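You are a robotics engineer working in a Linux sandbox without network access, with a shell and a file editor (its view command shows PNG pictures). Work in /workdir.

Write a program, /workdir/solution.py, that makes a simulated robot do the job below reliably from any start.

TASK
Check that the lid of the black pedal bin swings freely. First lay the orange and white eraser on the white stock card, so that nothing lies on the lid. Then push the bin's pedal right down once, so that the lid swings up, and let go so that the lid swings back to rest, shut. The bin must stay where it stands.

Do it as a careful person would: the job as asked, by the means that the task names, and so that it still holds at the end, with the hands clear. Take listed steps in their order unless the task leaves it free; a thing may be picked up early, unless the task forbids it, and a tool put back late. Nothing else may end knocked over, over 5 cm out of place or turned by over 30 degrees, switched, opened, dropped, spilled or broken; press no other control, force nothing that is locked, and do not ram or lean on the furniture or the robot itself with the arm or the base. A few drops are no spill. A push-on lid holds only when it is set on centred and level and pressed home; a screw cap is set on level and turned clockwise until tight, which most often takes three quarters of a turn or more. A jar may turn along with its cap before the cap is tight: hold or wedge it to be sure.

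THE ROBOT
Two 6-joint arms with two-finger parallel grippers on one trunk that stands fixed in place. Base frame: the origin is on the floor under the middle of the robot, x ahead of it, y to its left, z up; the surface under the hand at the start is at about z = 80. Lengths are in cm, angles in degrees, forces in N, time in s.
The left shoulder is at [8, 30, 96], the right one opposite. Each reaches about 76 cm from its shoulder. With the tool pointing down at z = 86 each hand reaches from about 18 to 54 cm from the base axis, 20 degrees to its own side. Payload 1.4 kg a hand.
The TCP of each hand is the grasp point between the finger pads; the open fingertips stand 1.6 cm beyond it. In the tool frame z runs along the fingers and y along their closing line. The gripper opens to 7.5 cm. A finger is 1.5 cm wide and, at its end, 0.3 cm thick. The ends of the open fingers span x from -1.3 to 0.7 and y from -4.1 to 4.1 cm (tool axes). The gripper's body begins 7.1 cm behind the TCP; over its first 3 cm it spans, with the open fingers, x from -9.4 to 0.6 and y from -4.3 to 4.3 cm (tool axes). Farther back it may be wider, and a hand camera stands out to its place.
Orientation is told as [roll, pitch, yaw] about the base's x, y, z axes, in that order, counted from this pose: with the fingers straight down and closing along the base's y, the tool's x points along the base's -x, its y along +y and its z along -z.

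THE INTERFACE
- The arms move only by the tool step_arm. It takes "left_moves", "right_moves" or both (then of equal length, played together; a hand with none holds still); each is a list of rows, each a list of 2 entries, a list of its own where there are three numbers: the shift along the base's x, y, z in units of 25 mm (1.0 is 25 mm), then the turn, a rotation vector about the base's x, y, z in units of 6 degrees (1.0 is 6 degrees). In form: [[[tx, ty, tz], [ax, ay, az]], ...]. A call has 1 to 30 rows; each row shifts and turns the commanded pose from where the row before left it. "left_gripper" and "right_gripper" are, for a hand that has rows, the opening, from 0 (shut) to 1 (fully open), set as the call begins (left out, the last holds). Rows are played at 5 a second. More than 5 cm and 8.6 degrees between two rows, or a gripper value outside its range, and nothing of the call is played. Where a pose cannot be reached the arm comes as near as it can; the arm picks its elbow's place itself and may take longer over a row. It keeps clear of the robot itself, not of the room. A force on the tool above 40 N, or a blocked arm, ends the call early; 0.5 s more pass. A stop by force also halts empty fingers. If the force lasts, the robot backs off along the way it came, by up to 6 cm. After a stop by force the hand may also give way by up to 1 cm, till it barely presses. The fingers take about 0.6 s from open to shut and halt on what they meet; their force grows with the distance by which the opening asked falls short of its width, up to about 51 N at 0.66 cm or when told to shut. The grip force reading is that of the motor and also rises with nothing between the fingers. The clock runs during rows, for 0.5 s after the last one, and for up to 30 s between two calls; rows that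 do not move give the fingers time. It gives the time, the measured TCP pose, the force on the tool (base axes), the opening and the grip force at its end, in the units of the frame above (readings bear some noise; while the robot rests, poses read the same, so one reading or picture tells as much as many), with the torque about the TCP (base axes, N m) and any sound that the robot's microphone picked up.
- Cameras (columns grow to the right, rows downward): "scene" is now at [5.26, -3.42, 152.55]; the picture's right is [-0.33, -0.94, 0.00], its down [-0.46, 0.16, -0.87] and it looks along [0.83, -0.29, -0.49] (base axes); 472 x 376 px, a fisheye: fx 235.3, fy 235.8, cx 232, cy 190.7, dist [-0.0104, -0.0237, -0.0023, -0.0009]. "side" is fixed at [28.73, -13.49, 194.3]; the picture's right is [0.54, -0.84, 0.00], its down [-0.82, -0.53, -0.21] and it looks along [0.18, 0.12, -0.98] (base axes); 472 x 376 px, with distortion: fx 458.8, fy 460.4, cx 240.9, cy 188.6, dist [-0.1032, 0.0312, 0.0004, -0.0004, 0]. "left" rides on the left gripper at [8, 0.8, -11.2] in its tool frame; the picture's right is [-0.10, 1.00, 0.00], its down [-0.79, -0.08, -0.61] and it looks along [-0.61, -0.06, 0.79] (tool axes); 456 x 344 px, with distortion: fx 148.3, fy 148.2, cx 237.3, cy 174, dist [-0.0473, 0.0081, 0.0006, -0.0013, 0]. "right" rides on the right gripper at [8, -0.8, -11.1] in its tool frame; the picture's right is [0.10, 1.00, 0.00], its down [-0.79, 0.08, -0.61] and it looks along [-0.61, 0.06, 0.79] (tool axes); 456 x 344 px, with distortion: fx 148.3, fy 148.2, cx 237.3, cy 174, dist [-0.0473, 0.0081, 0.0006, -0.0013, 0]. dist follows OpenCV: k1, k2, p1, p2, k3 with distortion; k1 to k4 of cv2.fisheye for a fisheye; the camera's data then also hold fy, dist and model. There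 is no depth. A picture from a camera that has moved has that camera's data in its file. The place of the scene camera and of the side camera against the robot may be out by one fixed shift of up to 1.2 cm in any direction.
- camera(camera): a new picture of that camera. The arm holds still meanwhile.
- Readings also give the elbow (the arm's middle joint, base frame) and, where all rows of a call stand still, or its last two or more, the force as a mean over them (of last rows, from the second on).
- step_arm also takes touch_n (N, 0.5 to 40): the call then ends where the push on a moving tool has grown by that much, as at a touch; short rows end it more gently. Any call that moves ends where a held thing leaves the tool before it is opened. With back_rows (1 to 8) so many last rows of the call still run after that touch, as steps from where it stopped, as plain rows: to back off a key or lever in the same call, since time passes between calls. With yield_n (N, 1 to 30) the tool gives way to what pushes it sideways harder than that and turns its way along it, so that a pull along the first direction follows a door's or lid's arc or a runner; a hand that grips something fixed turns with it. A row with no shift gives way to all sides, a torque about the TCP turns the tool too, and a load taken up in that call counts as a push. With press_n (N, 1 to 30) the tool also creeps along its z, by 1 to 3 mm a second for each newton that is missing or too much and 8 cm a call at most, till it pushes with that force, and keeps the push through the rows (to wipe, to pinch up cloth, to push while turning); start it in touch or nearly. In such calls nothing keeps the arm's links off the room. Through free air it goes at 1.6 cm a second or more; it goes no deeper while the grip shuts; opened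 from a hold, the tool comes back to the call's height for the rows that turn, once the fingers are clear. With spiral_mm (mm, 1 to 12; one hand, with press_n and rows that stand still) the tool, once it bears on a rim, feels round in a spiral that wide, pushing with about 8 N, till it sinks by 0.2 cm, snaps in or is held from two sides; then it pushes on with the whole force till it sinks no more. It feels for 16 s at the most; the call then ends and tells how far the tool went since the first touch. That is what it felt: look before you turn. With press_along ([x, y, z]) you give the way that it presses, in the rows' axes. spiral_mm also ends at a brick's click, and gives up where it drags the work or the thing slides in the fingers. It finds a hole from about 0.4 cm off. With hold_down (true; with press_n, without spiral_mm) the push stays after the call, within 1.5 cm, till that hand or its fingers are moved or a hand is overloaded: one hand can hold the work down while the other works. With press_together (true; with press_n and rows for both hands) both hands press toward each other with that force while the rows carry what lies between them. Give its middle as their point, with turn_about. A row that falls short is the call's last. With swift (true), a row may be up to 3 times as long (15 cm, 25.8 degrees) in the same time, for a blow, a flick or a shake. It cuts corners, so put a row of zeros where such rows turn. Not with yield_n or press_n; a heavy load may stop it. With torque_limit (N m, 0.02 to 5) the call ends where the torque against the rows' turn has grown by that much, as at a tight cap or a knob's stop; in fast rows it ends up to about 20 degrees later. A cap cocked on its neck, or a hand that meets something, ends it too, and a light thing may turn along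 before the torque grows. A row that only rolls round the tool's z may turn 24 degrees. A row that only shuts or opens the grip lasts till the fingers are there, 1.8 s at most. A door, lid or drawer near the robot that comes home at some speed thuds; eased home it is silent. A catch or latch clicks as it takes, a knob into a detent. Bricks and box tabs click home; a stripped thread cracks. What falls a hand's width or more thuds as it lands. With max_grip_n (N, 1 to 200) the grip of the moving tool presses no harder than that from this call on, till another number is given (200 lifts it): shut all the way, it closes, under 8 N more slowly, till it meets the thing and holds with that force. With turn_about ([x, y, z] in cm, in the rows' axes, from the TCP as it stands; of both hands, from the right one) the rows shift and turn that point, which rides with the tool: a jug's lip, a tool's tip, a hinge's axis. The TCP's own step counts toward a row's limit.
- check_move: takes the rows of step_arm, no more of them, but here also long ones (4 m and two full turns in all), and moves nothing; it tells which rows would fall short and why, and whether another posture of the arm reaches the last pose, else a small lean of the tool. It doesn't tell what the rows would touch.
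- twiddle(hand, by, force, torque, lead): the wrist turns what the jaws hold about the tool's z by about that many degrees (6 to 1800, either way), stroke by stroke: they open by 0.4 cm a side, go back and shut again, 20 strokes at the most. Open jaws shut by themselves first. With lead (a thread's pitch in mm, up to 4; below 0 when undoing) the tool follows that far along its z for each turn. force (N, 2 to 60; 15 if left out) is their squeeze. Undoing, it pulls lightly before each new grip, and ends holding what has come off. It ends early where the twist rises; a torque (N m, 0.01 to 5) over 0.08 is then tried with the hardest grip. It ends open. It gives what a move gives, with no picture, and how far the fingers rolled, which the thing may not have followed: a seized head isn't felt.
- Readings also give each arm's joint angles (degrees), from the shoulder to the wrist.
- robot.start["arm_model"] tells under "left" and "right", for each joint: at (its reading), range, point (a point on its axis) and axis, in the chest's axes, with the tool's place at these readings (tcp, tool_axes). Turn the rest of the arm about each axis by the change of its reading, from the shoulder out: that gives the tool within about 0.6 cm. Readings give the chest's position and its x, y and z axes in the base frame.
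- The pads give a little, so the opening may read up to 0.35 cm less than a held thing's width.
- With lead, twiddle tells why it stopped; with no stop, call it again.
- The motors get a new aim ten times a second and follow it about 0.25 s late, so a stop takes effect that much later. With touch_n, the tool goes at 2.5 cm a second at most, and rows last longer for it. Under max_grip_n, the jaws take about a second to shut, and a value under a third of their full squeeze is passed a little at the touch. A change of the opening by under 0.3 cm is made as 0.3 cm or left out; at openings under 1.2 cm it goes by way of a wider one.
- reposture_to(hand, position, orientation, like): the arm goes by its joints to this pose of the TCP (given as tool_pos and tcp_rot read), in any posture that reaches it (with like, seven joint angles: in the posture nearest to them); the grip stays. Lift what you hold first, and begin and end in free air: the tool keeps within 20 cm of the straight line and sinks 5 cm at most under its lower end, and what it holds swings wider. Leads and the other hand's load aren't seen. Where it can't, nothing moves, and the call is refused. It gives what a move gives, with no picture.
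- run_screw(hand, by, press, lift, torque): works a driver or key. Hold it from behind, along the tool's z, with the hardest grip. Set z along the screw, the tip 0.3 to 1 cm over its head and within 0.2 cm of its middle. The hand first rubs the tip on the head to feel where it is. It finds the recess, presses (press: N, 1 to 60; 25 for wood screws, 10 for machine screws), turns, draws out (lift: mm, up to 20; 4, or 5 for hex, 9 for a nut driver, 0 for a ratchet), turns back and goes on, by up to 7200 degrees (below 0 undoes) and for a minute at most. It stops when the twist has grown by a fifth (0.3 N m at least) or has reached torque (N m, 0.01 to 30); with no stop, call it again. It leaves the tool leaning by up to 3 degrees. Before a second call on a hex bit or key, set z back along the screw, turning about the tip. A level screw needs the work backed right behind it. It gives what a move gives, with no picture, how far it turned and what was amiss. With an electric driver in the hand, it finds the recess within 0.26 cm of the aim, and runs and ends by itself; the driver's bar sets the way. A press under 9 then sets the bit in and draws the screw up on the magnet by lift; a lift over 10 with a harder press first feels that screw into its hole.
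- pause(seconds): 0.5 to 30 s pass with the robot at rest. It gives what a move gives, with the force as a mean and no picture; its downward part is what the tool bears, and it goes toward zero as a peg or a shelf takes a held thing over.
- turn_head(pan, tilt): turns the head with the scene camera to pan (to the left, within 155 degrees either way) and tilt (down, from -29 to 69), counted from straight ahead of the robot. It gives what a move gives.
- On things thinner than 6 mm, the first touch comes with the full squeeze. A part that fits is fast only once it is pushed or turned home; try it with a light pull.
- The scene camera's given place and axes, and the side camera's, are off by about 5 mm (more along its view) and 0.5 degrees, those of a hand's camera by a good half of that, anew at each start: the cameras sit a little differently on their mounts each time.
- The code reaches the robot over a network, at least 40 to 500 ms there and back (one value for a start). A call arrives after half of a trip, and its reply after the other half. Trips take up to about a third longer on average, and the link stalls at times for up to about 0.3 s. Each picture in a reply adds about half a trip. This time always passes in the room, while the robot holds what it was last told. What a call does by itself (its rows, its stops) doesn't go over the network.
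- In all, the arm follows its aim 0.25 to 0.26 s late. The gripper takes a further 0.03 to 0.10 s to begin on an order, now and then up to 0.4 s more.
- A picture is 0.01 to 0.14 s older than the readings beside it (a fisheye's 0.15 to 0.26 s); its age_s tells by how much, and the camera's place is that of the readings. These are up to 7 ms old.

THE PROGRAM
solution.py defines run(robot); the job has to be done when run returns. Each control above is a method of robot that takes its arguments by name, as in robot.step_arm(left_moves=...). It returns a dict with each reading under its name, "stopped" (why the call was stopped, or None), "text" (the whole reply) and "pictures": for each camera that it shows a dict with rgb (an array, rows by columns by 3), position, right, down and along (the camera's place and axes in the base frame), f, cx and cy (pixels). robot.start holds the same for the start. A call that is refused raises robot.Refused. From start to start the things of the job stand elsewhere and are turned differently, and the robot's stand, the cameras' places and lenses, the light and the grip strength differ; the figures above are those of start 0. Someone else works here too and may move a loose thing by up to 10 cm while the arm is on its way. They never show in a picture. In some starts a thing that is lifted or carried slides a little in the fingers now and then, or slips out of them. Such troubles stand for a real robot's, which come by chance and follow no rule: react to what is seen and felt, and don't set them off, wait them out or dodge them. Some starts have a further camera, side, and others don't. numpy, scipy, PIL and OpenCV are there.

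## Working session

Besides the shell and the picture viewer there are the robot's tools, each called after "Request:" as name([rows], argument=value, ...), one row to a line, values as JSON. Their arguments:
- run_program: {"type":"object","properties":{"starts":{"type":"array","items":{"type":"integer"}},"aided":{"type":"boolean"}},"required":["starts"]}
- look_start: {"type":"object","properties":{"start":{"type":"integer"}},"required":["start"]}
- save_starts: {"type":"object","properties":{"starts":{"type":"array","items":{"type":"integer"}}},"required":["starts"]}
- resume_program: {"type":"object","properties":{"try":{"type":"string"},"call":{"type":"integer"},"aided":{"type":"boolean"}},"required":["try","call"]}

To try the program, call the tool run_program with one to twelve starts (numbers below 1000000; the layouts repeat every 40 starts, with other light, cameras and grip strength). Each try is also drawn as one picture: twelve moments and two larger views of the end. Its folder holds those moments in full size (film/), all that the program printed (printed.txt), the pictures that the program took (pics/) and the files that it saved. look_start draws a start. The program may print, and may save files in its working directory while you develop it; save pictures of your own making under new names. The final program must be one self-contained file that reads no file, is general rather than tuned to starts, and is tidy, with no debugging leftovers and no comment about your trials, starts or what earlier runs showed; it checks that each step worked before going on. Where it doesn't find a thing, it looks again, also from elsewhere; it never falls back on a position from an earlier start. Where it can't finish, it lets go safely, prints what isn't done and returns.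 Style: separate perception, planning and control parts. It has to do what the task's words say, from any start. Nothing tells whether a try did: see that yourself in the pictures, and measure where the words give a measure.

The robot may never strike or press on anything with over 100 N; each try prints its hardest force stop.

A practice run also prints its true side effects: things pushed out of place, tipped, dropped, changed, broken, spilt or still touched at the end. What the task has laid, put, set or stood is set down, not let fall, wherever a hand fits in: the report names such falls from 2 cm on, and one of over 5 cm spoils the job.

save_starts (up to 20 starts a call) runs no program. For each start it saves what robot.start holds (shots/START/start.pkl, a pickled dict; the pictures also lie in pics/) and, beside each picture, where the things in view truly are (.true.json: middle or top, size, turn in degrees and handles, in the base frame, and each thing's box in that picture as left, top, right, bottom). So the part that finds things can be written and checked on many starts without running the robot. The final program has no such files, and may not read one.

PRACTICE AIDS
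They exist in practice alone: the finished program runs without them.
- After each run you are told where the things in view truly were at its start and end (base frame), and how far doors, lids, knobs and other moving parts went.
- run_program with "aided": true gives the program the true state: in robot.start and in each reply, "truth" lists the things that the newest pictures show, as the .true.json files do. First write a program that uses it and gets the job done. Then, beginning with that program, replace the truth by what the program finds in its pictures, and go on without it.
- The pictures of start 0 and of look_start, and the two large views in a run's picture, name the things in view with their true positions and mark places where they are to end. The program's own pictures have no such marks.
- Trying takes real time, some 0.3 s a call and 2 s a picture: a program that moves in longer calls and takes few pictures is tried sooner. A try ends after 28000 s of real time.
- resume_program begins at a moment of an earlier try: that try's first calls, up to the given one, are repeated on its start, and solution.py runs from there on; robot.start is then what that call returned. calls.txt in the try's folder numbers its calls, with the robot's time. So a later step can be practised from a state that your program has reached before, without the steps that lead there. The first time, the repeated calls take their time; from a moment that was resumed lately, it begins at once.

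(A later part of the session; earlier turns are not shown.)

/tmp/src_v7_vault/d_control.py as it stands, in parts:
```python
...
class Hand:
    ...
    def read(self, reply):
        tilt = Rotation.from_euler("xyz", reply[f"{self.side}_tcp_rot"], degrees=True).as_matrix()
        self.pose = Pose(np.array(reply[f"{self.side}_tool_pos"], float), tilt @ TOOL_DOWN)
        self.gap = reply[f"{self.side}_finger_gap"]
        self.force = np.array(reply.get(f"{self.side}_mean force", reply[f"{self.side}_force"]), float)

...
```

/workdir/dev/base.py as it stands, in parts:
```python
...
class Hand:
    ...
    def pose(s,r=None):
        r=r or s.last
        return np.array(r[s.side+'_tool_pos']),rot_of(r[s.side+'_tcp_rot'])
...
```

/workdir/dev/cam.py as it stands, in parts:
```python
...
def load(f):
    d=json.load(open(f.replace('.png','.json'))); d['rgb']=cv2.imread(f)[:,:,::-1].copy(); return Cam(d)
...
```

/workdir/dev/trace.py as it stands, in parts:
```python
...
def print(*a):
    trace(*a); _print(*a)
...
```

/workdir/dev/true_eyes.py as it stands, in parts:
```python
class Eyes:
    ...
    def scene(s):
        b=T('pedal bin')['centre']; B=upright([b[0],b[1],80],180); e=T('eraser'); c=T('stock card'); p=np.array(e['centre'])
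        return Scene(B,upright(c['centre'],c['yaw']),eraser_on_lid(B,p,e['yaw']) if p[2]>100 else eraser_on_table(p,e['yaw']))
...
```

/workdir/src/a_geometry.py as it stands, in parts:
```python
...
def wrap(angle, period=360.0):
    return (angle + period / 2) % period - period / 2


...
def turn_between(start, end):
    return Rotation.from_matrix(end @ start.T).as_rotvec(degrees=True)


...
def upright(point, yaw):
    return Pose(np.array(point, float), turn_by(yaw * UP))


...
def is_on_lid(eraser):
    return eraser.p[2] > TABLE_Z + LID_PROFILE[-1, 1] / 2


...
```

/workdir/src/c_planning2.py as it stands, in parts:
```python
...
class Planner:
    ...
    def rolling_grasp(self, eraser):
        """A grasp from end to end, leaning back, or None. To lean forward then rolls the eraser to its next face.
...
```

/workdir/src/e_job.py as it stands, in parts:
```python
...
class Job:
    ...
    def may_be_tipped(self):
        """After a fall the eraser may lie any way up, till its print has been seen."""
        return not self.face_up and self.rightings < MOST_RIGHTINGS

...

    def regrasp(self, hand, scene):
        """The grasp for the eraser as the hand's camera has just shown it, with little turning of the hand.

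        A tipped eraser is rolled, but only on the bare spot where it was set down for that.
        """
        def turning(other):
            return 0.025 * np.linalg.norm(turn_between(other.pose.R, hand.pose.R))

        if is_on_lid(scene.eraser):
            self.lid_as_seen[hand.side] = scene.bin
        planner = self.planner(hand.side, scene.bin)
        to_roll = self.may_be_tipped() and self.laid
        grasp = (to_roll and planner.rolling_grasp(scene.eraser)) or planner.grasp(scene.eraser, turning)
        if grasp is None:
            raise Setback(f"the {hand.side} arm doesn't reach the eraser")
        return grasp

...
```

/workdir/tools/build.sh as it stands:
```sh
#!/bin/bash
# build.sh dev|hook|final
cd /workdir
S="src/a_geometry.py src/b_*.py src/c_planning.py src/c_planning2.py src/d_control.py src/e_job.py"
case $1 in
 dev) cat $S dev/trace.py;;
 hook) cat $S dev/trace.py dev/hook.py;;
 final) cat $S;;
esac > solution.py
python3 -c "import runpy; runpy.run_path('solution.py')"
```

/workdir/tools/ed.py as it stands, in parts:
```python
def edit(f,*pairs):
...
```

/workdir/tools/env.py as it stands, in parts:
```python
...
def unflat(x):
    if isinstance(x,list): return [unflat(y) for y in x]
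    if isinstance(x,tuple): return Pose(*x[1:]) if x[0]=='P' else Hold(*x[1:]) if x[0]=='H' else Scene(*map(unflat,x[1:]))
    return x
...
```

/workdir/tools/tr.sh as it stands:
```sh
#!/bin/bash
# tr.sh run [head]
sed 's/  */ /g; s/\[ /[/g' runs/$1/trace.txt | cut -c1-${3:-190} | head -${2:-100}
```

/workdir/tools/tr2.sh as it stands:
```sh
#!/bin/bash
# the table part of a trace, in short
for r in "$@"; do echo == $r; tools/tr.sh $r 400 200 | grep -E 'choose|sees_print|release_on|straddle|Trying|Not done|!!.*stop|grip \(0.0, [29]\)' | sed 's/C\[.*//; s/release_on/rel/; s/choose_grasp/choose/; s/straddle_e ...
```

```bash
cd /workdir && SKIP=4 tools/tr2.sh 036_start0 036_start2 036_start7 | grep -v choose | cut -c1-100
```

```text
== 036_start0
 83.2 rel h-15 l42 c1.7 [42.7 19.9 80.6] E[42.6, 19.9, 80.6] y165.0 t0 
 92.8 sees_print False depth 0.262 E[42.6, 19.9, 80.6] y165.0 t0
 114.1 strad left c0.0 h76 l57 a0.0 L [42.7 20. 81.5]
 117.6 grip (0.0, 9) gap 6.18 E[42.5, 19.9, 80.6] y165.0 t0
 135.6 grip (0.0, 2) gap 6.2 E[43.0, 11.0, 82.1] y143.0 t78
 150.8 rel h53 l42 c0.9 [42.7 10.9 80.6] E[43.1, 10.8, 81.1] y143.0 t90 
 161.3 sees_print False depth 0.000 E[43.1, 10.8, 81.1] y143.0 t90
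 184.9 strad left c0.0 h64 l57 a0.0 L [43.2 11.1 81.5]
 188.5 grip (0.0, 9) gap 6.27 E[43.4, 10.7, 81.1] y143.0 t90
 !! 193.6 : held thing left the tool; the commanded pose is now the measured one None []
Trying again: the left arm stopped: : held thing left the tool; the commanded pose is now the measur
Trying again: the eraser slipped out of the fingers.
 208.4 sees_print True depth 0.199 E[45.0, 11.9, 80.6] y163.0 t0
 225.7 strad left c0.0 h-18 l36 a-0.6 W [45.8 11.9 81. ]
 232.1 grip (0.0, 9) gap 2.13 E[44.9, 11.7, 80.6] y162.0 t0
 248.8 grip (0.0, 2) gap 2.16 E[56.1, 16.0, 81.1] y164.0 t1
 263.5 rel h-15 l36 c0.9 [57.2 16. 80.6] E[56.8, 15.8, 80.7] y165.0 t0 
== 036_start2
 81.7 rel h61 l42 c1.2 [33.3 19.4 80.6] E[32.7, 20.6, 80.6] y61.0 t0 
 94.2 sees_print False depth 0.272 E[32.7, 20.6, 80.6] y61.0 t0
 108.0 strad left c0.7 h60 l12 a-1.1 W [33.2 21.4 81.4]
 114.4 grip (0.0, 9) gap 2.19 E[33.5, 20.0, 80.6] y63.0 t0
 132.3 grip (0.0, 2) gap 2.19 E[32.8, 15.3, 81.3] y-27.0 t1
 147.7 rel h-30 l12 c0.7 [33.3 14.4 80.6] E[32.9, 15.3, 80.6] y-28.0 t0 
 179.5 strad left c0.0 h61 l57 a0.0 L [32.5 15.4 81.5]
 183.2 grip (0.0, 9) gap 6.16 E[33.3, 15.0, 80.6] y-28.0 t0
 203.4 grip (0.0, 2) gap 6.19 E[34.0, 20.5, 81.6] y-30.0 t77
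 219.9 rel h59 l42 c1.4 [33.3 19.4 80.6] E[34.3, 20.7, 81.1] y-32.0 t90 
 229.3 sees_print False depth 0.004 E[34.3, 20.7, 81.1] y-32.0 t90
 248.3 strad left c0.0 h46 l57 a0.0 L [34.1 21. 81.2]
 252.1 grip (0.0, 9) gap 6.28 E[34.3, 20.7, 81.1] y-32.0 t90
 273.1 grip (0.0, 2) gap 6.3 E[33.8, 15.0, 82.0] y-37.0 t159
 288.4 rel h50 l36 c1.4 [33.3 14.4 80.6] E[33.5, 15.1, 80.6] y-39.0 t180 
 298.7 sees_print False depth 0.003 E[33.5, 15.1, 80.6] y-39.0 t180
 316.7 strad left c0.0 h49 l57 a0.0 L [33.3 15.2 81.3]
 320.6 grip (0.0, 9) gap 6.16 E[33.6, 15.0, 80.6] y-39.0 t180
 340.9 grip (0.0, 2) gap 6.19 E[34.1, 20.2, 81.8] y-31.0 t105
 357.5 rel h59 l42 c1.3 [33.3 19.4 80.6] E[34.0, 20.4, 81.1] y-31.0 t90 
 367.2 sees_print False depth 0.002 E[34.0, 20.4, 81.1] y-31.0 t90
 385.6 strad left c0.0 h47 l57 a0.0 L [33.8 20.6 81.3]
 389.2 grip (0.0, 9) gap 6.26 E[34.1, 20.3, 81.1] y-31.0 t90
 !! 399.4 : held thing left the tool; the commanded pose is now the measured one None []
Trying again: the left arm stopped: : held thing left the tool; the commanded pose is now the measur
Trying again: the eraser slipped out of the fingers.
 412.3 sees_print False depth 0.000 E[35.3, 36.1, 80.6] y20.0 t180
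 426.1 strad left c0.0 h18 l36 a-0.6 W [35.8 36.8 82.1]
 433.1 grip (0.0, 9) gap 2.14 E[35.2, 36.5, 80.6] y19.0 t180
 451.1 grip (0.0, 2) gap 2.16 E[32.7, 15.6, 80.7] y-39.0 t178
 464.6 rel h-40 l36 c0.5 [33.3 14.4 80.6] E[33.3, 15.3, 80.6] y-39.0 t180 
 490.4 strad left c0.0 h49 l57 a0.0 L [33.1 15.3 81.1]
 494.0 grip (0.0, 9) gap 6.16 E[33.4, 15.2, 80.6] y-39.0 t180
 514.8 grip (0.0, 2) gap 6.19 E[34.1, 20.4, 81.6] y-30.0 t105
 531.1 rel h59 l42 c1.3 [33.3 19.4 80.6] E[34.1, 20.6, 81.1] y-32.0 t90 
 539.5 sees_print False depth 0.000 E[34.1, 20.6, 81.1] y-32.0 t90
 555.7 strad left c0.0 h46 l57 a0.0 L [33.9 20.8 81.2]
 559.2 grip (0.0, 9) gap 6.26 E[34.1, 20.6, 81.1] y-32.0 t90
 579.5 grip (0.0, 2) gap 6.28 E[33.8, 20.0, 82.2] y-30.0 t15
 595.7 rel h59 l42 c1.4 [33.3 19.4 80.6] E[33.8, 20.1, 80.6] y-32.0 t0 
 604.0 sees_print True depth 0.297 E[33.8, 20.1, 80.6] y-32.0 t0
 616.0 strad left c0.1 h-34 l36 a-0.6 W [34.4 19.2 82. ]
 622.9 grip (0.0, 9) gap 2.14 E[34.0, 20.6, 80.6] y-34.0 t0
 640.8 grip (0.0, 2) gap 2.16 E[31.6, 2.6, 81.8] y-17.0 t7
 655.0 rel h-17 l30 c0.3 [32.7 1. 80.6] E[32.4, 1.5, 80.7] y-20.0 t0 
== 036_start7
 85.9 grip (0.0, 9) gap 2.24 E[57.4, -15.2, 119.4] y128.0 t4
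 !! 93.0 : held thing left the tool; the commanded pose is now the measured one thud []
Trying again: the left arm stopped: : held thing left the tool; the commanded pose is now the measur
 104.9 sees_print False depth 0.005 E[39.8, 6.2, 80.7] y-173.0 t180
 118.2 strad left c0.4 h6 l24 a-0.9 W [40.4 5.4 82.2]
 123.9 grip (0.0, 9) gap 2.16 E[40.0, 5.9, 80.7] y-173.0 t180
 138.8 grip (0.0, 2) gap 2.16 E[38.0, 21.7, 80.8] y166.0 t177
 150.3 rel h-15 l24 c0.2 [38.8 21.3 80.6] E[38.4, 21.6, 80.6] y166.0 t179 
 171.8 strad left c0.0 h75 l57 a0.0 L [38.3 21.8 81.1]
 175.1 grip (0.0, 9) gap 6.16 E[38.8, 21.6, 80.6] y167.0 t180
 !! 180.9 : held thing left the tool; the commanded pose is now the measured one None []
Trying again: the left arm stopped: : held thing left the tool; the commanded pose is now the measur
Trying again: the eraser slipped out of the fingers.
 199.3 sees_print True depth 0.310 E[39.5, 20.1, 80.6] y-146.0 t0
 209.8 strad left c0.5 h32 l18 a-1.0 W [40.5 20.3 81.5]
 215.7 grip (0.0, 9) gap 2.18 E[39.7, 19.6, 80.6] y-148.0 t0
 232.3 grip (0.0, 2) gap 2.18 E[46.5, 2.5, 81.6] y145.0 t18
 246.4 rel h-35 l42 c0.3 [45. 2.6 80.6] E[47.0, 2.5, 80.7] y145.0 t0 
```

```bash
cd /workdir && python3 - <<'EOF'
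exec(open('tools/env.py').read())
for run,a,b in (('036_start0',184,197),('036_start2',385,402),('036_start2',248,270),('036_start7',171,184)):
  print(run)
  for m in pickle.load(open(f'runs/{run}/moves.pkl','rb')):
    if a<m['t']<b:
        A,P=unflat(m['aim']),unflat(m['pose']); print(round(m['t'],1),m['fn'][-3:-1],m['rows'],P.p,round(np.degrees(np.arccos(-P.R[2,2]))),m['force'].round(),m['gap'],m['er']['centre'],m['er']['tilt'],m['er']['yaw'])
EOF
grep -l "left the tool" runs/0[23]*/trace.txt runs/0[23]*/printed.txt | cut -d/ -f2 | sort -u | tr '\n' ' '; grep -h "grip (0.0, 25)" runs/036_start*/trace.txt | cut -c1-80 | grep " 6\."
```

```text
036_start0
184.9 ['land', 'nudge'] 3 [43.71 10.95 82.22] 34 [3. 1. 3.] 7.5 [43.1, 10.8, 81.1] 90 143.0
193.6 ['pick_up', 'rise'] 9 [43.35 10.96 88.65] 34 [ 2. -0. -3.] 4.88 [45.0, 11.9, 80.6] 0 163.0
036_start2
385.6 ['land', 'nudge'] 2 [33.89 20.64 81.47] 34 [-1.  1.  4.] 7.5 [34.0, 20.4, 81.1] 90 -31.0
394.4 ['pick_up', 'rise'] 8 [33.56 20.39 87.66] 34 [-0. -0. -1.] 6.23 [33.7, 20.2, 87.2] 90 -31.0
399.4 ['carry', 'travel'] 32 [34.55 21.79 95.63] 18 [ 1.  0. -0.] 3.8 [35.3, 36.1, 80.6] 180 20.0
036_start2
248.3 ['land', 'nudge'] 2 [34.02 20.98 81.49] 33 [-2.  1.  4.] 7.47 [34.3, 20.7, 81.1] 90 -32.0
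258.2 ['pick_up', 'rise'] 9 [33.82 20.85 87.93] 34 [-0.  0. -2.] 6.26 [33.9, 20.6, 87.5] 90 -32.0
266.9 ['carry', 'travel'] 31 [32.56 13.82 85.17] 35 [-1.  3.  0.] 6.26 [33.3, 15.2, 84.2] 158 -37.0
268.6 ['right_eraser', 'release_on'] 4 [33.11 13.61 83.84] 36 [-1.  1.  2.] 6.26 [33.8, 15.0, 82.9] 159 -37.0
269.7 ['release_on', 'nudge'] 2 [33.07 13.65 82.99] 36 [ 1. -0.  2.] 6.26 [33.8, 15.0, 82.0] 159 -37.0
036_start7
171.8 ['land', 'nudge'] 2 [38.3  21.66 81.55] 35 [-0.  2.  3.] 7.48 [38.4, 21.6, 80.6] 179 166.0
180.9 ['pick_up', 'rise'] 8 [38.42 21.69 88.25] 35 [ 1.  1. -0.] 2.83 [39.5, 20.1, 80.6] 0 -146.0
021_start54 023_start54 026_start102 027_start32 031_start454 031_start457 032_start454 035_start7 036_start0 036_start2 036_start7  120.5 grip (0.0, 25) gap 6.16 E[42.5, 19.9, 80.6] y165.0 t0
 191.2 grip (0.0, 25) gap 6.25 E[43.4, 10.7, 81.1] y143.0 t90
 186.0 grip (0.0, 25) gap 6.14 E[33.3, 15.0, 80.6] y-28.0 t0
 255.6 grip (0.0, 25) gap 6.26 E[34.3, 20.7, 81.1] y-32.0 t90
 323.4 grip (0.0, 25) gap 6.14 E[33.6, 15.0, 80.6] y-39.0 t180
 392.0 grip (0.0, 25) gap 6.23 E[34.1, 20.3, 81.1] y-31.0 t90
 497.4 grip (0.0, 25) gap 6.14 E[33.4, 15.2, 80.6] y-39.0 t180
 562.0 grip (0.0, 25) gap 6.23 E[34.1, 20.6, 81.1] y-32.0 t90
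 177.9 grip (0.0, 25) gap 6.13 E[38.8, 21.5, 80.6] y167.0 t180
```

```bash
cd /workdir && cat > /tmp/e6.py <<'EOF'
exec(open('tools/ed.py').read())
edit('src/e_job.py',
('    def regrasp(','        if grasp is None:'),
'''    def regrasp(self, hand, scene):
        """The grasp for the eraser as the hand's camera has just shown it, with little turning of the hand.

        A tipped eraser is rolled where it was set down for that. On its side it shows a little askew.
        """
        def turning(other):
            return 0.025 * np.linalg.norm(turn_between(other.pose.R, hand.pose.R))

        if is_on_lid(scene.eraser):
            self.lid_as_seen[hand.side] = scene.bin
        planner, grasp = self.planner(hand.side, scene.bin), None
        if self.may_be_tipped() and self.laid and abs(wrap(scene.eraser.yaw - self.laid.yaw)) < 20:
            grasp = planner.rolling_grasp(upright(scene.eraser.p, self.laid.yaw))
        grasp = grasp or planner.grasp(scene.eraser, turning)
''')
EOF
python3 /tmp/e6.py && tools/build.sh hook
```

```text
(no output)
```

Request:
run_program(starts=[0,4,11,17], aided=true)

```text
start 0: the program ran to its end; ended at 211 s after 105 calls; force stops 0; side effects: eraser on the floor; eraser was dropped, not set down; picture: runs/037_start0/film.png
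truly, at the start (base frame, cm): eraser middle [58.0, -8.6, 119.4], turned 155.0 degrees; stock card middle [57.1, 16.0, 80.0], turned -111.0 degrees; pedal middle [46.5, -10.0, 83.9], turned to -0.0 degrees (shut 0.0, open 6.0); pedal bin middle [60.0, -10.0, 97.2], turned -90.0 degrees; sponge middle [68.0, 33.0, 81.6]; rubber stamp middle [68.0, -38.0, 83.9], turned -90.0 degrees; spray bottle middle [67.5, 48.0, 93.5], turned -70.0 degrees; ink pad middle [77.0, -29.0, 80.8], turned -90.0 degrees; spray bottle trigger middle [66.2, 51.4, 102.5], turned to -0.0 degrees (shut 0.0, open 20.0); pedal bin lid middle [59.9, -10.0, 116.3], turned to -0.0 degrees (shut 0.0, open 94.0)
truly, at the end (base frame, cm): eraser middle [34.1, 50.5, 0.6], turned -129.0 degrees; stock card middle [57.1, 16.0, 80.0], turned -111.0 degrees; pedal middle [46.5, -10.0, 83.9], turned to -0.0 degrees (shut 0.0, open 6.0); spray bottle trigger middle [66.2, 51.4, 102.5], turned to -0.0 degrees (shut 0.0, open 20.0); spray bottle middle [67.5, 48.0, 93.5], turned -70.0 degrees; rubber stamp middle [68.0, -38.0, 83.9], turned -90.0 degrees; sponge middle [68.0, 33.0, 81.6]; pedal bin middle [60.0, -10.0, 97.2], turned -90.0 degrees; pedal bin lid middle [59.9, -10.0, 116.3], turned to -0.0 degrees (shut 0.0, open 94.0)
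truly, parts that move: pedal turns from 0 (shut) to 6 (open) degrees: -0 at the start, -0 to -0 on the way, -0 at the end; spray bottle trigger turns from 0 (shut) to 20 (open) degrees: -0 at the start, -0 to -0 on the way, -0 at the end; pedal bin lid turns from 0 (shut) to 94 (open) degrees: -0 at the start, -0 to -0 on the way, -0 at the end; print key slides from 0 (shut) to 3 (open) mm: -0 at the start, -0 to -0 on the way, -0 at the end; label station lid turns from 0 (shut) to 105 (open) degrees: -0 at the start, -0 to -0 on the way, -0 at the end; clear key slides from 0 (shut) to 3 (open) mm: -0 at the start, -0 to -0 on the way, -0 at the end
Trying again: the left arm stopped: stopped in row 9 (left hand): the held thing left the tool; the commanded pose is now the measured one.
Trying again: the eraser isn't to be seen.
Trying again: the eraser isn't to be seen.
Trying again: the eraser isn't to be seen.
Not done: lay the eraser on the card; push the pedal right down and let go; see the lid shut and the eraser in place (the eraser isn't to be seen).

start 4: the program ran to its end; ended at 266 s after 146 calls; force stops 0; side effects: none; picture: runs/037_start4/film.png
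truly, at the start (base frame, cm): eraser middle [54.7, -12.1, 119.4], turned -77.0 degrees; stock card middle [57.4, 18.9, 80.0], turned -9.0 degrees; pedal middle [41.5, -10.0, 83.9], turned to -0.0 degrees (shut 0.0, open 6.0); sponge middle [63.0, 33.0, 81.6]; rubber stamp middle [63.0, -38.0, 83.9], turned -90.0 degrees; pedal bin middle [55.0, -10.0, 97.2], turned -90.0 degrees; spray bottle middle [62.5, 48.0, 93.5], turned -70.0 degrees; ink pad middle [72.0, -29.0, 80.8], turned -90.0 degrees; spray bottle trigger middle [61.2, 51.4, 102.5], turned to -0.0 degrees (shut 0.0, open 20.0); pedal bin lid middle [54.9, -10.0, 116.3], turned to -0.0 degrees (shut 0.0, open 94.0); microfibre cloth middle [81.2, 37.7, 81.9], its own corners [[85.3, 48.1, 80.3], [90.8, 35.3, 80.3], [73.9, 30.5, 80.3], [81.5, 43.3, 84.5]], 32% lying open; price card middle [80.3, 15.0, 84.4], turned -90.0 degrees; label roll middle [83.0, -29.0, 83.1], turned -90.0 degrees; print key middle [71.2, -61.6, 85.2], slid to -0.0 (shut 0.0, open 0.3)
truly, at the end (base frame, cm): eraser middle [57.9, 18.7, 80.7], turned 168.0 degrees; stock card middle [57.5, 18.9, 80.0], turned -9.0 degrees; pedal middle [41.5, -10.0, 83.9], turned to -0.0 degrees (shut 0.0, open 6.0); spray bottle trigger middle [61.2, 51.4, 102.5], turned to -0.0 degrees (shut 0.0, open 20.0); spray bottle middle [62.5, 48.0, 93.5], turned -70.0 degrees; rubber stamp middle [63.0, -38.0, 83.9], turned -90.0 degrees; sponge middle [63.0, 33.0, 81.6]; pedal bin middle [55.0, -10.0, 97.2], turned -90.0 degrees; pedal bin lid middle [54.9, -10.0, 116.3], turned to -0.0 degrees (shut 0.0, open 94.0); ink pad middle [72.0, -29.0, 80.8], turned -90.0 degrees
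truly, parts that move: pedal turns from 0 (shut) to 6 (open) degrees: -0 at the start, -0 to -0 on the way, -0 at the end; spray bottle trigger turns from 0 (shut) to 20 (open) degrees: -0 at the start, -0 to -0 on the way, -0 at the end; pedal bin lid turns from 0 (shut) to 94 (open) degrees: -0 at the start, -0 to -0 on the way, -0 at the end; print key slides from 0 (shut) to 3 (open) mm: -0 at the start, -0 to -0 on the way, -0 at the end
Trying again: the left arm stopped: stopped in row 6 (left hand): the held thing left the tool; the commanded pose is now the measured one.
Trying again: the eraser slipped out of the fingers.
Done: the eraser lies on the card, and the lid swung up and fell shut again.

start 11: the program ran to its end; ended at 308 s after 188 calls; force stops 0; side effects: none; picture: runs/037_start11/film.png
truly, at the start (base frame, cm): eraser middle [52.8, -11.2, 119.4], turned -113.0 degrees; stock card middle [53.0, 15.1, 80.0], turned -13.0 degrees; pedal middle [36.5, -10.0, 83.9], turned to -0.0 degrees (shut 0.0, open 6.0); sponge middle [58.0, 33.0, 81.6]; rubber stamp middle [58.0, -38.0, 83.9], turned -90.0 degrees; pedal bin middle [50.0, -10.0, 97.2], turned -90.0 degrees; spray bottle middle [57.5, 48.0, 93.5], turned -70.0 degrees; ink pad middle [67.0, -29.0, 80.8], turned -90.0 degrees; spray bottle trigger middle [56.2, 51.4, 102.5], turned to -0.0 degrees (shut 0.0, open 20.0); pedal bin lid middle [49.9, -10.0, 116.3], turned to -0.0 degrees (shut 0.0, open 94.0); microfibre cloth middle [76.2, 37.7, 81.9], its own corners [[80.3, 48.1, 80.3], [85.8, 35.3, 80.3], [68.9, 30.5, 80.3], [76.5, 43.3, 84.5]], 32% lying open; label roll middle [78.0, -29.0, 83.1], turned -90.0 degrees; price card middle [75.3, 15.0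, 84.4], turned -90.0 degrees; print key middle [66.2, -61.6, 85.2], slid to -0.0 (shut 0.0, open 0.3); label station lid middle [76.0, -53.5, 88.5], turned to -0.0 degrees (shut 0.0, open 105.0); price card middle [80.3, 15.0, 84.4], turned -90.0 degrees
truly, at the end (base frame, cm): eraser middle [52.5, 14.9, 80.7], turned 160.0 degrees; stock card middle [52.9, 14.7, 80.0], turned -13.0 degrees; pedal middle [36.5, -10.0, 83.9], turned to -0.0 degrees (shut 0.0, open 6.0); spray bottle middle [57.5, 48.0, 93.5], turned -70.0 degrees; rubber stamp middle [58.0, -38.0, 83.9], turned -90.0 degrees; sponge middle [58.0, 33.0, 81.6]; pedal bin middle [50.0, -10.0, 97.2], turned -90.0 degrees; pedal bin lid middle [49.9, -10.0, 116.3], turned to -0.0 degrees (shut 0.0, open 94.0); ink pad middle [67.0, -29.0, 80.8], turned -90.0 degrees; print key middle [66.2, -61.6, 85.2], slid to -0.0 (shut 0.0, open 0.3)
truly, parts that move: pedal turns from 0 (shut) to 6 (open) degrees: -0 at the start, -0 to -0 on the way, -0 at the end; spray bottle trigger turns from 0 (shut) to 20 (open) degrees: -0 at the start, -0 to -0 on the way, -0 at the end; pedal bin lid turns from 0 (shut) to 94 (open) degrees: -0 at the start, -0 to -0 on the way, -0 at the end; print key slides from 0 (shut) to 3 (open) mm: -0 at the start, -0 to -0 on the way, -0 at the end; label station lid turns from 0 (shut) to 105 (open) degrees: -0 at the start, -0 to -0 on the way, -0 at the end; clear key slides from 0 (shut) to 3 (open) mm: -0 at the start, -0 to -0 on the way, -0 at the end
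Trying again: the eraser isn't where it was.
Trying again: the left arm stopped: stopped in row 6 (left hand): the held thing left the tool; the commanded pose is now the measured one.
Trying again: the left arm stopped: stopped in row 7 (left hand): the held thing left the tool; the commanded pose is now the measured one.
Trying again: the eraser slipped out of the fingers.
Done: the eraser lies on the card, and the lid swung up and fell shut again.

start 17: the program ran to its end; ended at 476 s after 292 calls; force stops 0; side effects: none; picture: runs/037_start17/film.png
truly, at the start (base frame, cm): eraser middle [60.8, -3.0, 119.4], turned 42.0 degrees; stock card middle [51.1, 15.7, 80.0], turned 52.0 degrees; pedal middle [46.5, -5.0, 83.9], turned to -0.0 degrees (shut 0.0, open 6.0); rubber stamp middle [68.0, -33.0, 83.9], turned -90.0 degrees; sponge middle [68.0, 38.0, 81.6]; pedal bin middle [60.0, -5.0, 97.2], turned -90.0 degrees; spray bottle middle [67.5, 53.0, 93.5], turned -70.0 degrees; ink pad middle [77.0, -24.0, 80.8], turned -90.0 degrees; pedal bin lid middle [59.9, -5.0, 116.3], turned to -0.0 degrees (shut 0.0, open 94.0)
truly, at the end (base frame, cm): eraser middle [51.0, 15.3, 80.7], turned 34.0 degrees; stock card middle [51.1, 15.8, 80.0], turned 52.0 degrees; pedal middle [46.5, -5.0, 83.9], turned to -0.0 degrees (shut 0.0, open 6.0); spray bottle trigger middle [66.2, 56.4, 102.5], turned to -0.0 degrees (shut 0.0, open 20.0); spray bottle middle [67.5, 53.0, 93.5], turned -70.0 degrees; sponge middle [68.0, 38.0, 81.6]; rubber stamp middle [68.0, -33.0, 83.9], turned -90.0 degrees
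truly, parts that move: pedal turns from 0 (shut) to 6 (open) degrees: -0 at the start, -0 to -0 on the way, -0 at the end; pedal bin lid turns from 0 (shut) to 94 (open) degrees: -0 at the start, -0 to -0 on the way, -0 at the end; spray bottle trigger turns from 0 (shut) to 20 (open) degrees: -0 at the start, -0 to -0 on the way, -0 at the end
Done: the eraser lies on the card, and the lid swung up and fell shut again.
```

```bash
cd /workdir; ls; ls runs | tail -20; wc -l src/*.py; cat tools/build.sh; cat dev/hook.py
```

```text
dev
pics
runs
shots
solution.py
src
start0
tools
view
031_start461
031_start462
032_start454
032_start457
033_start0
033_start2
033_start7
034_start0
034_start2
034_start7
035_start0
035_start2
035_start7
036_start0
036_start2
036_start7
037_start0
037_start11
037_start17
037_start4
  180 src/a_geometry.py
  301 src/b_1fit.py
  222 src/b_2things.py
  133 src/b_3eyes.py
  173 src/c_planning.py
  275 src/c_planning2.py
  109 src/d_control.py
  374 src/e_job.py
 1767 total
#!/bin/bash
# build.sh dev|hook|final
cd /workdir
S="src/a_geometry.py src/b_*.py src/c_planning.py src/c_planning2.py src/d_control.py src/e_job.py"
case $1 in
 dev) cat $S dev/trace.py;;
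 hook) cat $S dev/trace.py dev/hook.py;;
 final) cat $S;;
esac > solution.py
python3 -c "import runpy; runpy.run_path('solution.py')"


# ---- development only: force a tipped eraser once
traced(Eyes,'sees_print',lambda s,r,h,sc:f"{r} depth {STATE.get('depth'):.3f} "+er())
traced(Job,'right_eraser',lambda s,r:f"n{s.rightings} "+er())
_pd=print_depth
def print_depth(v,e):
    STATE['depth']=d=_pd(v,e)
    if HOOK=='flip' and not STATE.get('lied'): return 0.0
    return d
_co=Job.close_on
def _c(s,hand,hold):
    _co(s,hand,hold)
    if HOOK and not STATE.get('hooked'): STATE['hooked']=1; s.face_up=None
Job.close_on=_c
_ro=Job.release_on
def _r(s,hand,placing,**k):
    if s.held.rolling_swing: STATE['lied']=1
    _ro(s,hand,placing,**k)
Job.release_on=_r
Job.work_pedal=Job.check_end=lambda s:None
HOOK='flip'
```

```bash
cd /workdir; SKIP=4 tools/tr2.sh 037_start0 037_start4 037_start11 037_start17 | grep -v choose | cut -c1-200 | head -220
```

```text
== 037_start0
Trying again: the left arm stopped: : held thing left the tool; the commanded pose is now the measured one.
Trying again: the eraser isn't to be seen.
Trying again: the eraser isn't to be seen.
Trying again: the eraser isn't to be seen.
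Not done: lay the eraser on the card; push the pedal right down and let go; see the lid shut and the eraser in place (th
== 037_start4
 81.8 rel h53 l42 c1.5 [42.7 19.1 80.6] E[42.7, 19.1, 80.6] y-128.0 t0 
 94.3 sees_print False depth 0.134 E[42.7, 19.1, 80.6] y-128.0 t0
 111.8 strad left c0.6 h50 l12 a-1.1 W [43.6 19.8 81.5]
 118.2 grip (0.0, 9) gap 2.17 E[42.9, 18.9, 80.6] y-129.0 t0
 136.4 grip (0.0, 2) gap 2.17 E[41.6, 24.4, 81.1] y172.0 t2
 150.8 rel h-9 l12 c0.5 [42.7 24.1 80.6] E[41.7, 24.4, 80.6] y172.0 t0 
 177.1 strad left c0.0 h81 l57 a0.0 L [41.1 24.8 80.8]
 181.2 grip (0.0, 9) gap 6.17 E[42.0, 24.4, 80.6] y173.0 t0
 !! 187.0 : held thing left the tool; the commanded pose is now the measured one None []
Trying again: the left arm stopped: : held thing left the tool; the commanded pose is now the measured one.
Trying again: the eraser slipped out of the fingers.
 206.1 sees_print True depth 0.159 E[41.6, 24.7, 80.6] y171.0 t0
 219.1 strad left c0.0 h-10 l36 a-0.6 W [42.7 24.5 82. ]
 226.1 grip (0.0, 9) gap 2.14 E[41.8, 25.4, 80.6] y172.0 t0
 244.2 grip (0.0, 2) gap 2.17 E[57.0, 18.9, 82.0] y168.0 t3
 261.6 rel h-13 l36 c0.1 [58. 18.4 80.6] E[57.9, 18.7, 80.7] y168.0 t0 
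== 037_start11
 56.7 grip (0.0, 9) gap 2.15 E[51.9, -10.8, 119.4] y-113.0 t4
 75.8 grip (0.0, 2) gap 2.17 E[41.8, 25.0, 82.8] y-123.0 t29
 92.1 rel h57 l48 c2.1 [42.4 25.3 80.6] E[42.0, 25.5, 80.6] y-123.0 t0 
 103.8 sees_print False depth 0.153 E[42.0, 25.5, 80.6] y-123.0 t0
 126.3 strad left c0.6 h59 l12 a-1.1 W [48. 34.8 81. ]
 132.9 grip (0.0, 9) gap 2.17 E[46.9, 34.0, 80.6] y-122.0 t0
 !! 138.1 : held thing left the tool; the commanded pose is now the measured one None []
Trying again: the left arm stopped: : held thing left the tool; the commanded pose is now the measured one.
 146.9 sees_print False depth 0.216 E[46.2, 34.0, 80.6] y-123.0 t0
 162.4 strad left c0.5 h58 l18 a-1.0 W [46.9 34.7 80.9]
 168.5 grip (0.0, 9) gap 2.17 E[45.3, 34.5, 80.6] y-123.0 t0
 185.0 grip (0.0, 2) gap 2.17 E[41.7, 25.3, 81.6] y171.0 t5
 199.4 rel h-7 l18 c0.3 [42.4 25.3 80.6] E[41.9, 25.3, 80.6] y170.0 t0 
 227.2 strad left c0.0 h83 l57 a0.0 L [42.1 25.1 81.1]
 230.7 grip (0.0, 9) gap 6.22 E[42.0, 25.3, 80.6] y170.0 t0
 !! 236.2 : held thing left the tool; the commanded pose is now the measured one None []
Trying again: the left arm stopped: : held thing left the tool; the commanded pose is now the measured one.
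Trying again: the eraser slipped out of the fingers.
 254.4 sees_print True depth 0.260 E[41.5, 25.0, 80.6] y159.0 t0
 266.9 strad left c0.1 h-19 l36 a-0.6 W [41.9 24.8 80.4]
 273.5 grip (0.0, 9) gap 2.13 E[41.3, 24.6, 80.6] y159.0 t0
 290.2 grip (0.0, 2) gap 2.16 E[51.8, 15.3, 81.0] y160.0 t7
 304.1 rel h-17 l36 c0.1 [52.9 15.4 80.6] E[52.5, 14.9, 80.7] y160.0 t0 
== 037_start17
 77.4 rel h56 l42 c2.0 [42.8 24.7 80.6] E[44.0, 24.7, 80.6] y56.0 t0 
 88.1 sees_print False depth 0.273 E[44.0, 24.7, 80.6] y56.0 t0
 100.3 strad left c0.6 h54 l12 a-1.1 W [44.7 25.6 81.5]
 106.6 grip (0.0, 9) gap 2.15 E[43.8, 24.8, 80.6] y55.0 t0
 123.5 grip (0.0, 2) gap 2.18 E[47.4, 29.7, 81.3] y2.0 t8
 138.6 rel h-0 l12 c0.7 [47.8 29.7 80.6] E[47.5, 29.7, 80.6] y1.0 t0 
 162.9 strad left c0.0 h90 l57 a0.0 L [46.8 29.8 80.6]
 166.5 grip (0.0, 9) gap 6.17 E[47.6, 29.7, 80.6] y2.0 t0
 187.0 grip (0.0, 2) gap 6.17 E[42.8, 30.5, 81.5] y-8.0 t75
 201.8 rel h80 l42 c1.2 [42.8 29.7 80.6] E[42.9, 30.4, 81.1] y-9.0 t90 
 211.1 sees_print False depth 0.000 E[42.9, 30.4, 81.1] y-9.0 t90
 230.9 strad left c0.0 h80 l57 a0.0 L [42.2 30.6 81.2]
 234.5 grip (0.0, 9) gap 6.17 E[43.0, 30.4, 81.1] y-8.0 t90
 255.0 grip (0.0, 2) gap 6.17 E[42.8, 25.1, 81.5] y-16.0 t166
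 268.2 rel h72 l42 c1.4 [42.8 24.7 80.6] E[42.8, 25.3, 80.6] y-16.0 t180 
 277.3 sees_print False depth 0.000 E[42.8, 25.3, 80.6] y-16.0 t180
 297.0 strad left c0.0 h72 l57 a0.0 L [41.9 25.5 80.6]
 300.6 grip (0.0, 9) gap 6.2 E[42.7, 25.4, 80.6] y-16.0 t180
 320.9 grip (0.0, 2) gap 6.17 E[47.9, 30.5, 81.3] y-8.0 t103
 338.0 rel h80 l42 c1.2 [47.8 29.7 80.6] E[47.9, 30.5, 81.1] y-9.0 t90 
 347.5 sees_print False depth 0.000 E[47.9, 30.5, 81.1] y-9.0 t90
 369.7 strad left c0.0 h80 l57 a0.0 L [47.2 30.5 81.1]
 373.3 grip (0.0, 9) gap 6.17 E[48.2, 30.5, 81.1] y-8.0 t90
 393.7 grip (0.0, 2) gap 6.17 E[42.9, 25.0, 81.4] y-16.0 t18
 410.3 rel h72 l42 c1.2 [42.8 24.7 80.6] E[42.9, 25.2, 80.6] y-16.0 t0 
 419.5 sees_print True depth 0.321 E[42.9, 25.2, 80.6] y-16.0 t0
 432.2 strad left c0.1 h-18 l36 a-0.6 W [43.8 24.8 81.8]
 438.4 grip (0.0, 9) gap 2.15 E[43.0, 25.6, 80.6] y-18.0 t1
 456.3 grip (0.0, 2) gap 2.15 E[51.1, 15.4, 82.7] y34.0 t18
 472.2 rel h32 l18 c0.7 [51.5 15.4 80.6] E[51.0, 15.3, 80.7] y34.0 t0 
```

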